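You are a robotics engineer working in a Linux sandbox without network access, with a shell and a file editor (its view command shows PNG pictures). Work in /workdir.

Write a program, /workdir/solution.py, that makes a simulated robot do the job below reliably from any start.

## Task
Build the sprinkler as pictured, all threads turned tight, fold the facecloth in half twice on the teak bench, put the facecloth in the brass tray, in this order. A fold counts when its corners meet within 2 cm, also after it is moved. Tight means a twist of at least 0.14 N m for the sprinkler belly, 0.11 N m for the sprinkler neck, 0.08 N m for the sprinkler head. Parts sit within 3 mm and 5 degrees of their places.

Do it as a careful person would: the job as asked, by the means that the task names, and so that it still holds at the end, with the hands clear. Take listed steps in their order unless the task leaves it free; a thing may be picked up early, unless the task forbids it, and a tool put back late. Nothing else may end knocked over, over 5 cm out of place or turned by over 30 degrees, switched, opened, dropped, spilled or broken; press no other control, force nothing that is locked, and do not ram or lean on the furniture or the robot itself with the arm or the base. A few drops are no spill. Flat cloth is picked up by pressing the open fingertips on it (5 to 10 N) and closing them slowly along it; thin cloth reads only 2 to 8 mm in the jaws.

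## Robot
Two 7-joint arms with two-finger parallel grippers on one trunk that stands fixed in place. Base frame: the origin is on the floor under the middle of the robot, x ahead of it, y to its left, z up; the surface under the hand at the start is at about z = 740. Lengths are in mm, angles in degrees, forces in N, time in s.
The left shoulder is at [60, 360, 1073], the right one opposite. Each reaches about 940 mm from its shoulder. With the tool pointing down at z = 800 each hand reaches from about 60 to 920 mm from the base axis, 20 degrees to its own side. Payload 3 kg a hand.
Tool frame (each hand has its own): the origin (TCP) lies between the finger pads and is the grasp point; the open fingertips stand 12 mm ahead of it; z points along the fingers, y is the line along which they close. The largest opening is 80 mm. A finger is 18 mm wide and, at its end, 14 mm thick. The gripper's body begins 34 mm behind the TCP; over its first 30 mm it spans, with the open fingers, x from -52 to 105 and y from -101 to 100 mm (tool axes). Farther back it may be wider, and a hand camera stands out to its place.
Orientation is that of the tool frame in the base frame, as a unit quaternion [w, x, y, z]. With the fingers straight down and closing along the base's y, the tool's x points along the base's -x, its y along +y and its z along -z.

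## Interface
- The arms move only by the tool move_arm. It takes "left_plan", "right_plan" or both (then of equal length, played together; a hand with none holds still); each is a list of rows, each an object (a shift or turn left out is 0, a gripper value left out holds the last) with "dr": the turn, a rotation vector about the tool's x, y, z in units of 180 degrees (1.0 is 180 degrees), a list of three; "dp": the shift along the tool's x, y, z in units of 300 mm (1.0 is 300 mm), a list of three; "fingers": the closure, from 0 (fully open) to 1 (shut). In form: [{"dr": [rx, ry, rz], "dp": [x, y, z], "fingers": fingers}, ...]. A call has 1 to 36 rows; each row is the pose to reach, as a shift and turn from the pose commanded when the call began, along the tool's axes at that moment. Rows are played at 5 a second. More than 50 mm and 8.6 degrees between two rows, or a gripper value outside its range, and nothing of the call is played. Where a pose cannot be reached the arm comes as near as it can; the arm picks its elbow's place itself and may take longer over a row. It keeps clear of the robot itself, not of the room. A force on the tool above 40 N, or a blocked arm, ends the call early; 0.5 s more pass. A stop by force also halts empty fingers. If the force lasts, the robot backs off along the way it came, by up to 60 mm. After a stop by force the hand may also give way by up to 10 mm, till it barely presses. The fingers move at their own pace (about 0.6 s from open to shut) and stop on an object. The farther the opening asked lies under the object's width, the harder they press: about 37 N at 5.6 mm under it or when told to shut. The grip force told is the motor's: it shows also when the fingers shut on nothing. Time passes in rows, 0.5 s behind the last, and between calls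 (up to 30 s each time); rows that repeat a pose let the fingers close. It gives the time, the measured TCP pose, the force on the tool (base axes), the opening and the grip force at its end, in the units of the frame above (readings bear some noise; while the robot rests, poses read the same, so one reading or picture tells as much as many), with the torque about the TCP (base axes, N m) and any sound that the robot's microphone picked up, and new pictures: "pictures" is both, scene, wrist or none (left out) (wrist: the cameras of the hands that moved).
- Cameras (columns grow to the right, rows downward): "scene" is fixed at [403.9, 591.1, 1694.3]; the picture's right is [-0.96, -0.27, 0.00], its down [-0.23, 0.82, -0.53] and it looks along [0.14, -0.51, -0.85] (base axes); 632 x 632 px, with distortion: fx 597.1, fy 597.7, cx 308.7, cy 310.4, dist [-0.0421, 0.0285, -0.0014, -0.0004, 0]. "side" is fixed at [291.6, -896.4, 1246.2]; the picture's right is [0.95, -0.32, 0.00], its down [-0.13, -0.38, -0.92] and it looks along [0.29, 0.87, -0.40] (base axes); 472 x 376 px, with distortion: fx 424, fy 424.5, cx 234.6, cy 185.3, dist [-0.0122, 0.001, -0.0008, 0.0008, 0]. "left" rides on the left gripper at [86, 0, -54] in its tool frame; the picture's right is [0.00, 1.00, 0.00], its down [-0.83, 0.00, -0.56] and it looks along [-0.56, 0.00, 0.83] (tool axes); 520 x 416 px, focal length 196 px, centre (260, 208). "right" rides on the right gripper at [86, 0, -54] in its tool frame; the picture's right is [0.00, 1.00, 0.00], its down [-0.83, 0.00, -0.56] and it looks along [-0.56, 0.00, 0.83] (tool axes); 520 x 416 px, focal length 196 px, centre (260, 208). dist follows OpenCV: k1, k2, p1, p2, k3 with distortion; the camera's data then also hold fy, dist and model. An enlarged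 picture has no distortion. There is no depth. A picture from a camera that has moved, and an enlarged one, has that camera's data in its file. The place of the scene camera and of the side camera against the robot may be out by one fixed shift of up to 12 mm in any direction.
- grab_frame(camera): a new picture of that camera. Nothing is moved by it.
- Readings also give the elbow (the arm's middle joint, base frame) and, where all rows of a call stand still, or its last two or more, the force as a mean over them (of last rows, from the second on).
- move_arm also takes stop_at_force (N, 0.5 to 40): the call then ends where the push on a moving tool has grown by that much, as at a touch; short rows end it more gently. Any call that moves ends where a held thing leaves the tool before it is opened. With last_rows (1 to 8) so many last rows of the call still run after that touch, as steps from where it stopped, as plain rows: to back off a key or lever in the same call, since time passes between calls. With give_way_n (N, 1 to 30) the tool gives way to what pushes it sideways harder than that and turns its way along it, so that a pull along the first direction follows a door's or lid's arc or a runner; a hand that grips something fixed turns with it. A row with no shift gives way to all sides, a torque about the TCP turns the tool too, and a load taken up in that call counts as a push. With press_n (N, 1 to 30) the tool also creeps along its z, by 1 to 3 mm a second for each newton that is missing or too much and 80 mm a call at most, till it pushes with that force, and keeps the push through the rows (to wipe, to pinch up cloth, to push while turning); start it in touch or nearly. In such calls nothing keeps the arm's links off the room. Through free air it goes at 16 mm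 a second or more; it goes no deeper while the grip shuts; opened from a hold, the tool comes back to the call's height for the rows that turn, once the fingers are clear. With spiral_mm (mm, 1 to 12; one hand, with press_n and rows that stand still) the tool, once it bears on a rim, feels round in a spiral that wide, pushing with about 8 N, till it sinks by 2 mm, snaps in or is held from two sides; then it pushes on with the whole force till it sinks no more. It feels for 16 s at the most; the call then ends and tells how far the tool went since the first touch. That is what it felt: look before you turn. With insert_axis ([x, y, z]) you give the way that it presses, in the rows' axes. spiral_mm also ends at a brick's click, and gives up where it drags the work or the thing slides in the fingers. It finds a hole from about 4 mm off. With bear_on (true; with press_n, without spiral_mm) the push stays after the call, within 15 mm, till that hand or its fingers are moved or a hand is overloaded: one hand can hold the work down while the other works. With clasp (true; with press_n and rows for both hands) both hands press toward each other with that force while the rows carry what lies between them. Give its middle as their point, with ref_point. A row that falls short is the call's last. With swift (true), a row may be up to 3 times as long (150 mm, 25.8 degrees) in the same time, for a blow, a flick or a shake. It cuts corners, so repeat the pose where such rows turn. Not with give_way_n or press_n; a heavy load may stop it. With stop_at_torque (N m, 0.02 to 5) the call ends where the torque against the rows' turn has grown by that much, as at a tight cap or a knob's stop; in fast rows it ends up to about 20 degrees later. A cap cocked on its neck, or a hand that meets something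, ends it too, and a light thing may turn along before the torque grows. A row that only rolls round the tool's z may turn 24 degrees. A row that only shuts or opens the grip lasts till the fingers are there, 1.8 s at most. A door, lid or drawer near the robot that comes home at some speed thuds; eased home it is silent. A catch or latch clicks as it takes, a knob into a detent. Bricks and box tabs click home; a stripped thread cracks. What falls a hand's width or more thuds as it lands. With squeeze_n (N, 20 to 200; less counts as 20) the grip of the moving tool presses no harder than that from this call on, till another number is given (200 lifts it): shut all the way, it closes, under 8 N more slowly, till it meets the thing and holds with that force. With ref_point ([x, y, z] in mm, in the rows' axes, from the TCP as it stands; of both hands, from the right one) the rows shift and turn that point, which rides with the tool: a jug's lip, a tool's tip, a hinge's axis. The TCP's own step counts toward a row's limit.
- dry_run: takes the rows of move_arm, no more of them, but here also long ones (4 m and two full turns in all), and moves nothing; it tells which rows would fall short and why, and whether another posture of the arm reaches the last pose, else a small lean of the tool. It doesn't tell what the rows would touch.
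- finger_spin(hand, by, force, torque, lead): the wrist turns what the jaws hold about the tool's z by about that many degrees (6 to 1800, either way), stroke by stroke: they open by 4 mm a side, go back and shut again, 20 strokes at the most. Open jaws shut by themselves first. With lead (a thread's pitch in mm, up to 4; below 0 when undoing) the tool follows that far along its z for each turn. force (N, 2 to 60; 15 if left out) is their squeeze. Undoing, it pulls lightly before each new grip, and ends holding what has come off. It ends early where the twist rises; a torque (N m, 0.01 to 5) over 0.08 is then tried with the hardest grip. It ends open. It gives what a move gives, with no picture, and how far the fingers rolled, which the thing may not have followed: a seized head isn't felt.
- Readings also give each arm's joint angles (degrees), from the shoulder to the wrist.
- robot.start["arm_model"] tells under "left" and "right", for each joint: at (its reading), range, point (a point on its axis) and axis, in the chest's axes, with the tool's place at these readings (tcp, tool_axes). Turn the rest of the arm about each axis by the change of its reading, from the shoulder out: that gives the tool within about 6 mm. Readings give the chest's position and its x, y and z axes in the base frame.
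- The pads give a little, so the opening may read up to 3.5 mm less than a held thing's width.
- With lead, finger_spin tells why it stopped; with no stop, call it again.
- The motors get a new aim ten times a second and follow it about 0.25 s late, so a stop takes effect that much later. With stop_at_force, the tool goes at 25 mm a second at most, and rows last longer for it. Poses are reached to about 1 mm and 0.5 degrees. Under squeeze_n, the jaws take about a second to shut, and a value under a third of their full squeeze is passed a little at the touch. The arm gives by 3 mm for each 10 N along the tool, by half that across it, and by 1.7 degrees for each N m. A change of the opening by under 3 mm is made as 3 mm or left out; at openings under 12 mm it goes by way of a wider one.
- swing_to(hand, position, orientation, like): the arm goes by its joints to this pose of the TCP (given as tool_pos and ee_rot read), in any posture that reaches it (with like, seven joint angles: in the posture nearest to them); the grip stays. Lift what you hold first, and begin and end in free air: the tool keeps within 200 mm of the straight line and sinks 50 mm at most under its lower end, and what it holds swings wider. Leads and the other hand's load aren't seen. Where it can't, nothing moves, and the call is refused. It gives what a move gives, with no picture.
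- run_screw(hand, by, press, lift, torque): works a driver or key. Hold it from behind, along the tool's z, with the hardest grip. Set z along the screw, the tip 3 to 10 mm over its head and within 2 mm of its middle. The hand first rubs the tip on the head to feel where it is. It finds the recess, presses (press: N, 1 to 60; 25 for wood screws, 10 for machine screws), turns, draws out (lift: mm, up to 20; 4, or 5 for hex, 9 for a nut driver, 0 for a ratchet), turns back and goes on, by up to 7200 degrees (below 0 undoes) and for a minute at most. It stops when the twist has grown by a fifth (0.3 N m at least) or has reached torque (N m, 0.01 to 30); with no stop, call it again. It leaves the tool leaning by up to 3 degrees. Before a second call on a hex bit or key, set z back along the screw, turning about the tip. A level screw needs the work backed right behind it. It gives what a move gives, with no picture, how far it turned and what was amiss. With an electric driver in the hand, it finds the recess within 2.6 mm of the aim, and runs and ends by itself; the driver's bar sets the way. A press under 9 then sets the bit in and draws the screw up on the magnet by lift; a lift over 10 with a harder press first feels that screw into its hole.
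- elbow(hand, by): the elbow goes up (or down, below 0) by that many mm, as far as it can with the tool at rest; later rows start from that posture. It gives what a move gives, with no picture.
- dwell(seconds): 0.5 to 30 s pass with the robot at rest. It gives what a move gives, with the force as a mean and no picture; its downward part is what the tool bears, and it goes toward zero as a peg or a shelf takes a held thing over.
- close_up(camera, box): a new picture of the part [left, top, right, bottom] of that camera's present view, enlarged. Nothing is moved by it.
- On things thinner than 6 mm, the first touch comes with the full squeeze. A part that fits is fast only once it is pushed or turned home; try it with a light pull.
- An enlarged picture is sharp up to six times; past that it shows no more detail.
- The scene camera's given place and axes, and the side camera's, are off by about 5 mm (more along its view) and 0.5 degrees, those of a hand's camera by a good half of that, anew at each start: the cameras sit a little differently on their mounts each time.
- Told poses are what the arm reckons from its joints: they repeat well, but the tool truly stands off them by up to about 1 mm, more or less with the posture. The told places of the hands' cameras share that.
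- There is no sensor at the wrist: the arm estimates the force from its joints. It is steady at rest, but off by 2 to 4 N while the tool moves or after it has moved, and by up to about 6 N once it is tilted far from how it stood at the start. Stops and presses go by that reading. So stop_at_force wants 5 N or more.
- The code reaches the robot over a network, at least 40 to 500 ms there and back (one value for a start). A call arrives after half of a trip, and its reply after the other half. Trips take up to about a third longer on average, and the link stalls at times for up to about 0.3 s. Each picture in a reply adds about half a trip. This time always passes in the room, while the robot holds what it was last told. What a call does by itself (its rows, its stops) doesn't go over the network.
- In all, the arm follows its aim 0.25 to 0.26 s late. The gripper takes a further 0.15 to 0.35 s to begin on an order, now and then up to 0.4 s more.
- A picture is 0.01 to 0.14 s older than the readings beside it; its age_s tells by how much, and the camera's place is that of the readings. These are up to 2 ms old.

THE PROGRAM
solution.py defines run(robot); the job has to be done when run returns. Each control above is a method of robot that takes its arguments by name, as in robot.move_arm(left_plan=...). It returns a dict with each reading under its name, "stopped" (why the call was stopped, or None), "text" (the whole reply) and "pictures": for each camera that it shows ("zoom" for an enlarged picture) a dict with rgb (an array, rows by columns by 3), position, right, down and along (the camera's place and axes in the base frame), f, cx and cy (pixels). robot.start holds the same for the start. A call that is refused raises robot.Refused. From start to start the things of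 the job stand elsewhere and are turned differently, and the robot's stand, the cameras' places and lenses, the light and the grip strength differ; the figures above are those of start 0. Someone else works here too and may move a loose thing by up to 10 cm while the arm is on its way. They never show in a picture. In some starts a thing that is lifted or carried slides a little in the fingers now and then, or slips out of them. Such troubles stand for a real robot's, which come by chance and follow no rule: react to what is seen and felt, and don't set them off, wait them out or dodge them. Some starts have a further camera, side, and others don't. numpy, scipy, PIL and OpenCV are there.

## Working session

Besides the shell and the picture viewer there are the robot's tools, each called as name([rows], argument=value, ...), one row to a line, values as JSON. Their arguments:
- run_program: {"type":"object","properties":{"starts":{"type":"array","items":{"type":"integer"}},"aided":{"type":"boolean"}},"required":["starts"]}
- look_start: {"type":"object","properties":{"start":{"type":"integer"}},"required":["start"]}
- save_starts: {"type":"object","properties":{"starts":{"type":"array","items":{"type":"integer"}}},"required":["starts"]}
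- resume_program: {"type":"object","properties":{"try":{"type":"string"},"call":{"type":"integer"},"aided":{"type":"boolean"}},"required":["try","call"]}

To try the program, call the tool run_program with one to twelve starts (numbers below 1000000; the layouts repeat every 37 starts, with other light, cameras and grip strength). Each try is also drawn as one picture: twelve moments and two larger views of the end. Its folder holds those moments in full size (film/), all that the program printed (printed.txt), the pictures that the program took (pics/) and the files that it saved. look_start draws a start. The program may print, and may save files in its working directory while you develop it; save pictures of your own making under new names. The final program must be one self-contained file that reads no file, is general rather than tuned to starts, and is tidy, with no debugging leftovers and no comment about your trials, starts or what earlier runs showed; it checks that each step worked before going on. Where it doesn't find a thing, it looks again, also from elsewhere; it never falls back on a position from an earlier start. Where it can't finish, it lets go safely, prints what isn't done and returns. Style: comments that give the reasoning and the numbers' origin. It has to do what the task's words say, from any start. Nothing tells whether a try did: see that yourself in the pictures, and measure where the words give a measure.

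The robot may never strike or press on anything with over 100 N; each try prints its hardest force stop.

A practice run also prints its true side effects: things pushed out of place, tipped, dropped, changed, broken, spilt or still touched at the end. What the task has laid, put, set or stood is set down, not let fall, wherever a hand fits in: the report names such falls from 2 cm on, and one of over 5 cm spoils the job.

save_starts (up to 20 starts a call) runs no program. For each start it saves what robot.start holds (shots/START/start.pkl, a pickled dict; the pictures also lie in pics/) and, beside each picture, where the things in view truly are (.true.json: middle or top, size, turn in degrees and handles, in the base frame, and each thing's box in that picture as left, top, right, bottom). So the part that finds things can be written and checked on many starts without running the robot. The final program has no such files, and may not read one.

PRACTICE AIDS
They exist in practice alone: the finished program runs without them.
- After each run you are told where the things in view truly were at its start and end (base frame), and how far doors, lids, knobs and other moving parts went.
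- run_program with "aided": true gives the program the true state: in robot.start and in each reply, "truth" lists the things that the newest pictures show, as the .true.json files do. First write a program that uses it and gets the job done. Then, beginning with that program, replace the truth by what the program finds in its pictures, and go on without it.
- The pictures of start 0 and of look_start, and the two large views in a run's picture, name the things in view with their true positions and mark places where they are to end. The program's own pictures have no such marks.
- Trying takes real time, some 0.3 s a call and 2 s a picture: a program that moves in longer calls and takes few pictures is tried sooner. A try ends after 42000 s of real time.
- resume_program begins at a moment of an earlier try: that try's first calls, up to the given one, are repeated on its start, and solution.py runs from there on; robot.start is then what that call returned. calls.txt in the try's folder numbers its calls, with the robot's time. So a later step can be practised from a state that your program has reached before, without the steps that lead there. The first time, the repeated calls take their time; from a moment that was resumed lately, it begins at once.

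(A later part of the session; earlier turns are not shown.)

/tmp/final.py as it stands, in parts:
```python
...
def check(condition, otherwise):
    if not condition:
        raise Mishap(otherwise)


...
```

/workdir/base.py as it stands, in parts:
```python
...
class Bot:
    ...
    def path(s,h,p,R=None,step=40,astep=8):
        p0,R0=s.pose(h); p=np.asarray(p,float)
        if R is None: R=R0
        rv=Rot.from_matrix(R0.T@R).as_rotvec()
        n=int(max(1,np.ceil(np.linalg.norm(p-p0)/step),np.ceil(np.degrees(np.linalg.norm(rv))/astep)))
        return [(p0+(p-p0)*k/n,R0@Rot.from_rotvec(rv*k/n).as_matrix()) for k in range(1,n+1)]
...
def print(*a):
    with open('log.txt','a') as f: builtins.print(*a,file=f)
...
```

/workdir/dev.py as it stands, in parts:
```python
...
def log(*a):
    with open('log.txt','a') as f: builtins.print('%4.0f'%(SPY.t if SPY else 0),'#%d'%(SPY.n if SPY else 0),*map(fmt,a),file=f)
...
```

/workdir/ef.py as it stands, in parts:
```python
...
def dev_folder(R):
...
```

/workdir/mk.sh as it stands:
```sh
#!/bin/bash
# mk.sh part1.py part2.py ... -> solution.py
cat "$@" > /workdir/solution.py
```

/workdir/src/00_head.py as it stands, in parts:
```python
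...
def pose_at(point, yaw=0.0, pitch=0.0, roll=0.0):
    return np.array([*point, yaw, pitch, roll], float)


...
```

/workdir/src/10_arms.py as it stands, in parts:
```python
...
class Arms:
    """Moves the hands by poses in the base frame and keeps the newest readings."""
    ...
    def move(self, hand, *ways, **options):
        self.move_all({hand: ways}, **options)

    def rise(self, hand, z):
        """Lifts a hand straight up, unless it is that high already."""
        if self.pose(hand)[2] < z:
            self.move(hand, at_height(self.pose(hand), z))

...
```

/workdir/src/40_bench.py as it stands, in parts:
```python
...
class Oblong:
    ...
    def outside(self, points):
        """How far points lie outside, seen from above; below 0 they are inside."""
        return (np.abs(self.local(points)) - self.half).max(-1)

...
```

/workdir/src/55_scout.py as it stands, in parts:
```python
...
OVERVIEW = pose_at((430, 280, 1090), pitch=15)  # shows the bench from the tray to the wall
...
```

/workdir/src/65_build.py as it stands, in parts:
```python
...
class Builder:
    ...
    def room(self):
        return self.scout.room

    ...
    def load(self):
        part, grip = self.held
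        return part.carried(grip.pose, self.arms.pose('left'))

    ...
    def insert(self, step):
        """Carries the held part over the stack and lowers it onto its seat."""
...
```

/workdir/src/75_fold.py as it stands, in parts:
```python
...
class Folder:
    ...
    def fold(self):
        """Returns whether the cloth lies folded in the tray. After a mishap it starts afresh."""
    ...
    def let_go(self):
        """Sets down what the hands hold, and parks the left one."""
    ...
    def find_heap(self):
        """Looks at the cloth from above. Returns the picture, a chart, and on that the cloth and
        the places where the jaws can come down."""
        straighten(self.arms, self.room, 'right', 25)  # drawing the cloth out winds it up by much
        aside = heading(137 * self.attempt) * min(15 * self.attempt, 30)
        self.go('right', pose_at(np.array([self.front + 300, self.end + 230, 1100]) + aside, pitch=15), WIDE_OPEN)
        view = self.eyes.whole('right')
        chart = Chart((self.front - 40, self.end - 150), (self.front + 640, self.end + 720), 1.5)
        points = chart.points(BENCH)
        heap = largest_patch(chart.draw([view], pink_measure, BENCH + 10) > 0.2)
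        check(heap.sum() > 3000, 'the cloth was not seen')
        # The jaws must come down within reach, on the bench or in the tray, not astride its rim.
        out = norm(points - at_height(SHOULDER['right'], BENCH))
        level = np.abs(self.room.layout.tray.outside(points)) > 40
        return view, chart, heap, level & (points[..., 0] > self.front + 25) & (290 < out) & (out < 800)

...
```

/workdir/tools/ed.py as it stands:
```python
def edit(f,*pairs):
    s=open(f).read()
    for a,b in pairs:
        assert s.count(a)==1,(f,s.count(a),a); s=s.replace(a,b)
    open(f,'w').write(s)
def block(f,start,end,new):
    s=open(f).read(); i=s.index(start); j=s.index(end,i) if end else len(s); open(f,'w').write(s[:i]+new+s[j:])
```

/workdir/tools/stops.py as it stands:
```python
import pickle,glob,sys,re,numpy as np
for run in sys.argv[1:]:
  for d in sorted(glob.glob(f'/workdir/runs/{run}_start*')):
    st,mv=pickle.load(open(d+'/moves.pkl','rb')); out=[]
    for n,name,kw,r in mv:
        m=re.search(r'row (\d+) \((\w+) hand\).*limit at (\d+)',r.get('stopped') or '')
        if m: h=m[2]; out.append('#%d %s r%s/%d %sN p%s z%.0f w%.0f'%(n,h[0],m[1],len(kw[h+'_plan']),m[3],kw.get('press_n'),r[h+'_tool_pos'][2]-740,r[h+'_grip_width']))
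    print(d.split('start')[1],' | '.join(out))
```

View /workdir/v/a.png

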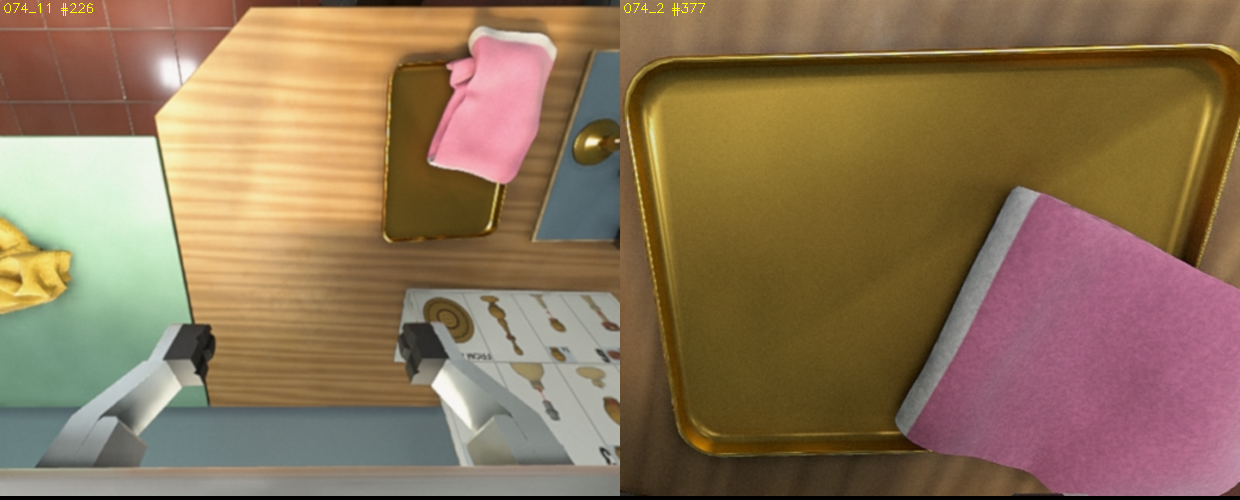

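```bash
cd /workdir && python3 - <<'E'
import sys; sys.path.insert(0,'tools')
from ed import edit
edit('src/75_fold.py',("        level = np.abs(self.room.layout.tray.outside(points)) > 40\n","        level = np.abs(self.room.layout.tray.outside(points)) > 57  # half the widest pinch, a finger and a gap\n"))
E
cat > e33.py <<'E'
@guarded
def run(R):
    A=Arms(R); A.yaw_near['right']=90; A.rise('right',1060); A.move('right',pose_at((500,-330,1080),0),opening=80); A.move('left',OVERVIEW)
    for c in ('scene','left','right'): R.grab_frame(camera=c)
    R.start={**R.start,**{k:v for k,v in A.reply.items() if k!='pictures'}}
    F=dev_folder(R); globals()['ATTEMPTS']=6; log('RESULT',F.fold()); F.let_go()
E
./mk.sh src/*.py dev.py ef.py e33.py; grep -n "" runs/074_start11/calls.txt | sed -n '213,217p'
```

```text
213:213 427.6 s grab_frame
214:214 429.6 s move_arm
215:215 429.8 s close_up
216:216 431.1 s move_arm
217:217 432.0 s move_arm
```

resume_program(try="074_start11", call=215, aided=true)

```text
start 11: the program ran to its end; ended at 1176 s after 288 calls; force stops 0; side effects: none; picture: runs/075_start11/film.png
truly, at the start (base frame, mm): sprinkler foot middle [416.0, 247.0, 769.0], turned 89.0 degrees; sieve thimble middle [275.0, 377.0, 749.0], turned 77.0 degrees; petal collar middle [345.0, 300.0, 755.0], turned 78.0 degrees; sprinkler belly middle [560.0, 372.0, 776.0], turned 62.0 degrees; sprinkler neck middle [486.0, 349.0, 761.0], turned 49.0 degrees; sprinkler head middle [248.0, 256.0, 753.0], turned -29.0 degrees; facecloth middle [504.0, -325.0, 761.0], its own corners [[499.0, -218.0, 770.0], [587.0, -252.0, 743.0], [562.0, -296.0, 749.0], [380.0, -331.0, 747.0]], 26% lying open; teak bench top [633.0, 178.0, 740.0],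 turned -90.0 degrees; towel tray top [452.0, -3.0, 744.0], turned -86.0 degrees; sprinkler board middle [438.0, 307.0, 745.0], turned -90.0 degrees; sprinkler leaflet middle [791.0, 184.0, 873.0], turned -91.0 degrees; brass tray middle [452.0, -3.0, 749.0], turned -86.0 degrees
truly, at the end (base frame, mm): sprinkler foot middle [416.0, 247.0, 769.0], turned 89.0 degrees; sieve thimble middle [275.0, 377.0, 749.0], turned 77.0 degrees; petal collar middle [345.0, 300.0, 755.0], turned 78.0 degrees; sprinkler belly middle [560.0, 372.0, 776.0], turned 62.0 degrees; sprinkler neck middle [486.0, 349.0, 761.0], turned 49.0 degrees; sprinkler head middle [248.0, 256.0, 753.0], turned -29.0 degrees; facecloth middle [675.0, -424.0, 763.0], its own corners [[697.0, -528.0, 769.0], [549.0, -340.0, 743.0], [633.0, -448.0, 744.0], [749.0, -455.0, 782.0]], 25% lying open; teak bench top [633.0, 178.0, 740.0], turned -90.0 degrees; towel tray top [445.0, 4.0, 744.0], turned -87.0 degrees; yellow t-shirt middle [651.0, -828.0, 766.0], its own corners (two of the hem, then the upper outer ends) [[668.0, -836.0, 741.0], [634.0, -778.0, 741.0], [612.0, -742.0, 745.0], [717.0, -901.0, 741.0]], the middle of its top edge [650.0, -713.0, 741.0], 24% lying open; sprinkler leaflet middle [791.0, 184.0, 873.0], turned -91.0 degrees; sprinkler board middle [438.0, 307.0, 745.0], turned -90.0 degrees
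Facecloth: no corner trailed.
Facecloth: the cloth was not seen.
Facecloth: its halves fell the wrong way round.
Facecloth: its halves fell the wrong way round.
Facecloth: its edge did not come to lie straight.
Facecloth: it did not hang by a corner.
```

resume_program(try="074_start2", call=377, aided=true)

```text
start 2: the program ran to its end; ended at 1537 s after 238 calls; force stops 2, the hardest at 57 N; side effects: none; picture: runs/076_start2/film.png
truly, at the start (base frame, mm): sprinkler foot middle [518.0, 261.0, 769.0], turned 10.0 degrees; sieve thimble middle [394.0, 394.0, 762.0], turned 51.0 degrees; petal collar middle [397.0, 349.0, 755.0], turned -93.0 degrees; sprinkler belly middle [638.0, 362.0, 786.0], turned -90.0 degrees; sprinkler neck middle [660.0, 236.0, 761.0], turned -8.0 degrees; sprinkler head middle [472.0, 376.0, 763.0], turned -154.0 degrees; facecloth middle [687.0, -294.0, 759.0], its own corners [[634.0, -196.0, 760.0], [725.0, -187.0, 743.0], [728.0, -241.0, 753.0], [582.0, -333.0, 750.0]], 28% lying open; teak bench top [733.0, 178.0, 740.0], turned -90.0 degrees; towel tray top [535.0, 10.0, 744.0], turned -75.0 degrees; sprinkler board middle [538.0, 307.0, 745.0], turned -90.0 degrees; brass tray middle [535.0, 10.0, 749.0], turned -75.0 degrees
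truly, at the end (base frame, mm): sprinkler foot middle [518.0, 261.0, 769.0], turned 10.0 degrees; sieve thimble middle [394.0, 394.0, 762.0], turned 51.0 degrees; petal collar middle [397.0, 349.0, 755.0], turned -93.0 degrees; sprinkler belly middle [638.0, 362.0, 786.0], turned -90.0 degrees; sprinkler neck middle [660.0, 236.0, 761.0], turned -8.0 degrees; sprinkler head middle [472.0, 376.0, 763.0], turned -154.0 degrees; facecloth middle [531.0, 12.0, 756.0], its own corners [[424.0, 44.0, 766.0], [418.0, 46.0, 755.0], [422.0, 46.0, 750.0], [430.0, 53.0, 747.0]], 26% lying open; teak bench top [733.0, 178.0, 740.0], turned -90.0 degrees; towel tray top [531.0, 12.0, 744.0], turned -75.0 degrees; brass tray middle [531.0, 12.0, 749.0], turned -75.0 degrees; sprinkler board middle [538.0, 307.0, 745.0], turned -90.0 degrees; sprinkler leaflet middle [877.0, 190.0, 873.0], turned -76.0 degrees
Facecloth: its halves fell the wrong way round.
```

```bash
cd /workdir; python3 tools/final.py; grep -v "out of reach, appr" runs/075_start11/log.txt | grep -vE "tray err|unwound" | cut -c1-150 | head -90; echo; grep -E "!|PRINT|pinched" runs/076_start2/log.txt | grep -v "out of reach, appr" | cut -c1-190 | head -20
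```

```text
undefined set() unused {'_', '__init__'}
2401 lines; longest 120
 454 #17   mount right [1.4 -0.77 3.6] [0.09 0.15 0.17] 0.59
 469 #24   heap 12795 [431 -21.5 740] -66 0.76 reach inf
 478 #27    corner [437 -18.5] -60 0.84 T 3 [-118 114 6]
 489 #31   pinched right 50 z 28 w 9.3 lean 0
 511 #37   trailing [98.7 -78 0] -5 0.15 yaw 110.4
 511 #37    T trail [[331 -40 18] [346 -39 3] [359 -43 3] [363 -62 3]] max 38 open 0.13 top 203
 511 #37 PRINT Facecloth: no corner trailed.
 536 #49 PRINT Facecloth: the cloth was not seen.
 546 #56   heap 3457 [194 -617 740] -180 -0 reach 0
 560 #61   pinched right 40 z 35 w 8.9 lean 0
 580 #66    T drawn [[435 132 3] [377 49 13] [365 16 17] [365 16 23]] max 135 open 0.23 top 100
 593 #74   heap 5536 [696.5 -398 740] 114 0.84 reach 45
 601 #78    corner [699.5 -399.5] 108 0.8 T 2 [-30 -44 17]
 617 #82   pinched right 50 z 26.8 w 6.1 lean 0
 644 #89   trailing [5.5 -43.8 0] 5 0.97 yaw 170.1
 644 #89    T trail [[130 49 3] [5 -44 8] [347 -2 10] [437 -14 164]] max 433 open 0.45 top 180
 646 #91    corner [409.2 -193] 150 0.98 T 1 [-0 3 8]
 662 #95   pinched left 50 z 14.4 w 8 lean 0
 680 #103   third [293.5 -41.4 0] 0 1 stripe 0
 680 #103    T third [[99 -73 4] [-15 112 45] [294 -41 8] [444 119 3]] max 459 open 0.56 top 60
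 680 #103 PRINT Facecloth: its halves fell the wrong way round.
 705 #116   heap 12836 [407 -261.5 740] 156 0.57 reach 90
 727 #121   pinched right 40 z 17.2 w 5.7 lean 0
 746 #126    T drawn [[487 -11 4] [369 42 37] [217 67 13] [193 4 3]] max 295 open 0.35 top 86
 759 #134   heap 5174 [534.5 -338 740] 126 0.95 reach 45
 765 #137    corner [536 -338] 126 0.97 T 3 [-1 0 3]
 782 #141   pinched right 50 z 15.9 w 6.3 lean 0
 810 #149   trailing [37.1 -9.2 0] 5 0.96 yaw 170.1
 810 #149    T trail [[182 -27 3] [36 -10 7] [290 -12 34] [428 -8 182]] max 392 open 0.42 top 196
 812 #151    corner [415.2 -240.7] 153 0.99 T 1 [-0 4 7]
 828 #155   pinched left 50 z 15 w 7 lean 0
 848 #163   third [294.1 -14.4 0] 0 0.98 stripe 0
 848 #163    T third [[133 -9 7] [-15 113 44] [294 -17 8] [439 95 3]] max 454 open 0.4 top 62
 848 #163 PRINT Facecloth: its halves fell the wrong way round.
 870 #174   heap 10073 [495.5 -290 740] 66 0.91 reach 90
 875 #177    corner [497 -294.5] 60 0.96 T 0 [-3 2 7]
 891 #181   pinched right 50 z 15.4 w 7.8 lean 0
 920 #189   trailing [5.2 55.2 0] -10 0.99 yaw 170.1
 920 #189    T trail [[427 -7 181] [342 23 3] [6 56 3] [183 -43 3]] max 427 open 0.46 top 193
 924 #191    corner [352.2 -272.5] 135 1 T 2 [-0 1 3]
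 939 #195   pinched left 50 z 15 w 6.8 lean 0
 969 #205   third [290.9 -63.4 0] 0 1 stripe 0.19
 969 #205    T third [[448 159 10] [292 -64 7] [-8 115 42] [109 -16 16]] max 459 open 0.57 top 69
 971 #207    corner [654.3 -337.7] 45 1 T 1 [1 -0 7]
 987 #211   pinched right 50 z 15.3 w 6.8 lean 0
 996 #214   stretched True 364.9 [5.7 6.1]
 996 #215    T stretched [[378 25 73] [376 39 332] [7 45 319] [-9 48 128]] max 388 open 0.15 top 345
1002 #219   tail [-8.9 95.7 0] [374.3 9.8 0] 392.8 5.4 -3.6 0.9 0.97 hang [1 1]
1002 #219    T tail [[394 2 3] [364 116 133] [8 38 119] [2 3 15]] max 392 open 0.46 top 141
1011 #224   tail [3.1 67.4 0] [387.5 24.1 0] 386.9 -6.4 -0.43 0.88 0.98 hang [0.89 1]
1011 #224    T tail [[388 2 3] [357 128 133] [-6 90 106] [-5 10 14]] max 404 open 0.51 top 134
1020 #229   tail [18.6 26.7 0] [405.5 20.8 0] 386.9 -9.9 -0.87 0.9 0.98 hang [0.78 1]
1020 #229    T tail [[387 2 3] [351 134 132] [-12 130 91] [-5 14 14]] max 419 open 0.55 top 133
1030 #234   tail [31.8 5.9 0] [415.5 21.9 0] 384 -9.6 2.4 0.92 0.98 hang [0.67 1]
1030 #234    T tail [[386 3 3] [345 134 132] [-15 152 77] [-7 17 14]] max 428 open 0.58 top 132
1039 #239   tail [60.7 -11 0] [433 39.5 0] 375.7 -10.3 -1.3 0.91 0.98 hang [0.56 1]
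1039 #239    T tail [[376 4 3] [327 124 133] [-29 173 62] [-9 22 14]] max 439 open 0.58 top 133
1043 #240 PRINT Facecloth: its edge did not come to lie straight.
1070 #250   heap 8529 [194 -617 740] -180 0 reach 0
1084 #255   pinched right 40 z 22 w 8.2 lean 0
1104 #260    T drawn [[418 -63 3] [475 -26 28] [341 80 7] [331 5 4]] max 171 open 0.22 top 93
1117 #268   heap 8338 [678.5 -378.5 740] 102 0.93 reach 45
1123 #271    corner [680 -380] 102 0.95 T 3 [-32 -38 4]
1134 #275   pinched right 50 z 20.6 w 8 lean 0
1162 #282   trailing [204.1 -3.4 0] 15 0.92 yaw 169.9
1162 #282    T trail [[423 49 121] [203 -2 3] [337 39 4] [424 -15 157]] max 226 open 0.22 top 205
1162 #282 PRINT Facecloth: it did not hang by a corner.
1162 #282 RESULT False

 997 #31   pinched right 50 z 24.5 w 6.8 lean 0
1036 #43   pinched left 50 z 15.6 w 6.5 lean 0
1056 #51 PRINT Facecloth: its halves fell the wrong way round.
1109 #70   pinched right 50 z 15.2 w 8.5 lean 0
1155 #84   pinched left 50 z 16 w 11.9 lean 0
1202 #100   pinched right 50 z 15.6 w 4.4 lean 0
1286 #134   pinched left 44 z 14.7 w 6.5 lean 0
1301 #138   pinched right 44 z 15.7 w 6.5 lean 0
1354 #159   pinched left 44 z 14.9 w 6.1 lean 0
1369 #163   pinched right 44 z 15.6 w 4.8 lean 0
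1420 #181   pinched right 50 z 17.6 -2.7 w 7.8 q6 70.7
1477 #207   pinched right 78 z 21.7 -0.43 w 15.3 q6 45.6
```

```bash
cd /workdir && python3 tools/stops.py 076; python3 tools/p.py 3 520 416 075_start11:24,49,56
```

```text
2 
```

View /workdir/v/a.png

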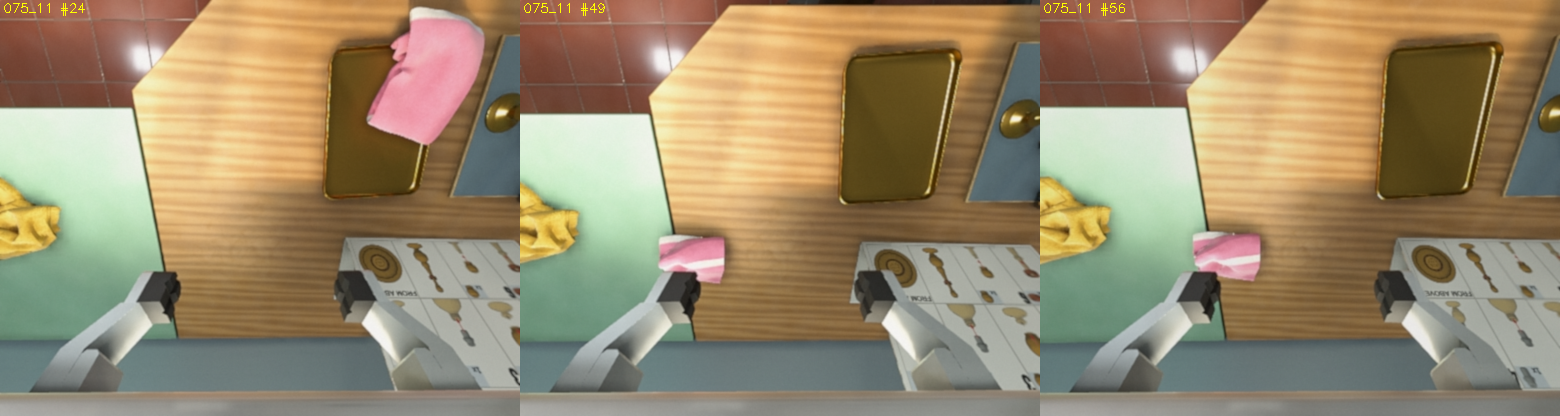

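```bash
cd /workdir && cat tools/stops.py; python3 - <<'E'
import pickle
st,mv=pickle.load(open('runs/076_start2/moves.pkl','rb'))
print([l for l in st['text'].split('\n') if 'stop' in l or 'hardest' in l])
last=None
for n,name,kw,r in mv:
    s=[l for l in r['text'].split('\n') if l.startswith(('stops so far','hardest press'))]
    if s!=last or (r['stopped'] and 'changed by as much' not in r['stopped']): print(n,name,{k:v for k,v in kw.items() if 'plan' not in k},s,(r['stopped'] or '')[:140])
    last=s
E
```

```text
import pickle,glob,sys,re,numpy as np
for run in sys.argv[1:]:
  for d in sorted(glob.glob(f'/workdir/runs/{run}_start*')):
    st,mv=pickle.load(open(d+'/moves.pkl','rb')); out=[]
    for n,name,kw,r in mv:
        m=re.search(r'row (\d+) \((\w+) hand\).*limit at (\d+)',r.get('stopped') or '')
        if m: h=m[2]; out.append('#%d %s r%s/%d %sN p%s z%.0f w%.0f'%(n,h[0],m[1],len(kw[h+'_plan']),m[3],kw.get('press_n'),r[h+'_tool_pos'][2]-740,r[h+'_grip_width']))
    print(d.split('start')[1],' | '.join(out))
['stops so far: 2, the hardest at 57 N']
1 move_arm {} ['stops so far: 2, the hardest at 57 N'] 
```

```bash
cd /workdir && python3 - <<'E'
import sys; sys.path.insert(0,'tools')
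from ed import edit
edit('src/75_fold.py',("        check(heap.sum() > 3000, 'the cloth was not seen')\n","        check(heap.sum() > (50 / chart.step) ** 2, 'the cloth was not seen')  # even balled up, it is over 50 mm wide\n"))
E
python3 tools/final.py && cp solution.py final_077.py && diff final_073.py final_077.py
```

```text
undefined set() unused {'__init__', '_'}
2401 lines; longest 120
2052c2052
<         check(heap.sum() > 3000, 'the cloth was not seen')
---
>         check(heap.sum() > (50 / chart.step) ** 2, 'the cloth was not seen')  # even balled up, it is over 50 mm wide
2055c2055
<         level = np.abs(self.room.layout.tray.outside(points)) > 40
---
>         level = np.abs(self.room.layout.tray.outside(points)) > 57  # half the widest pinch, a finger and a gap
```

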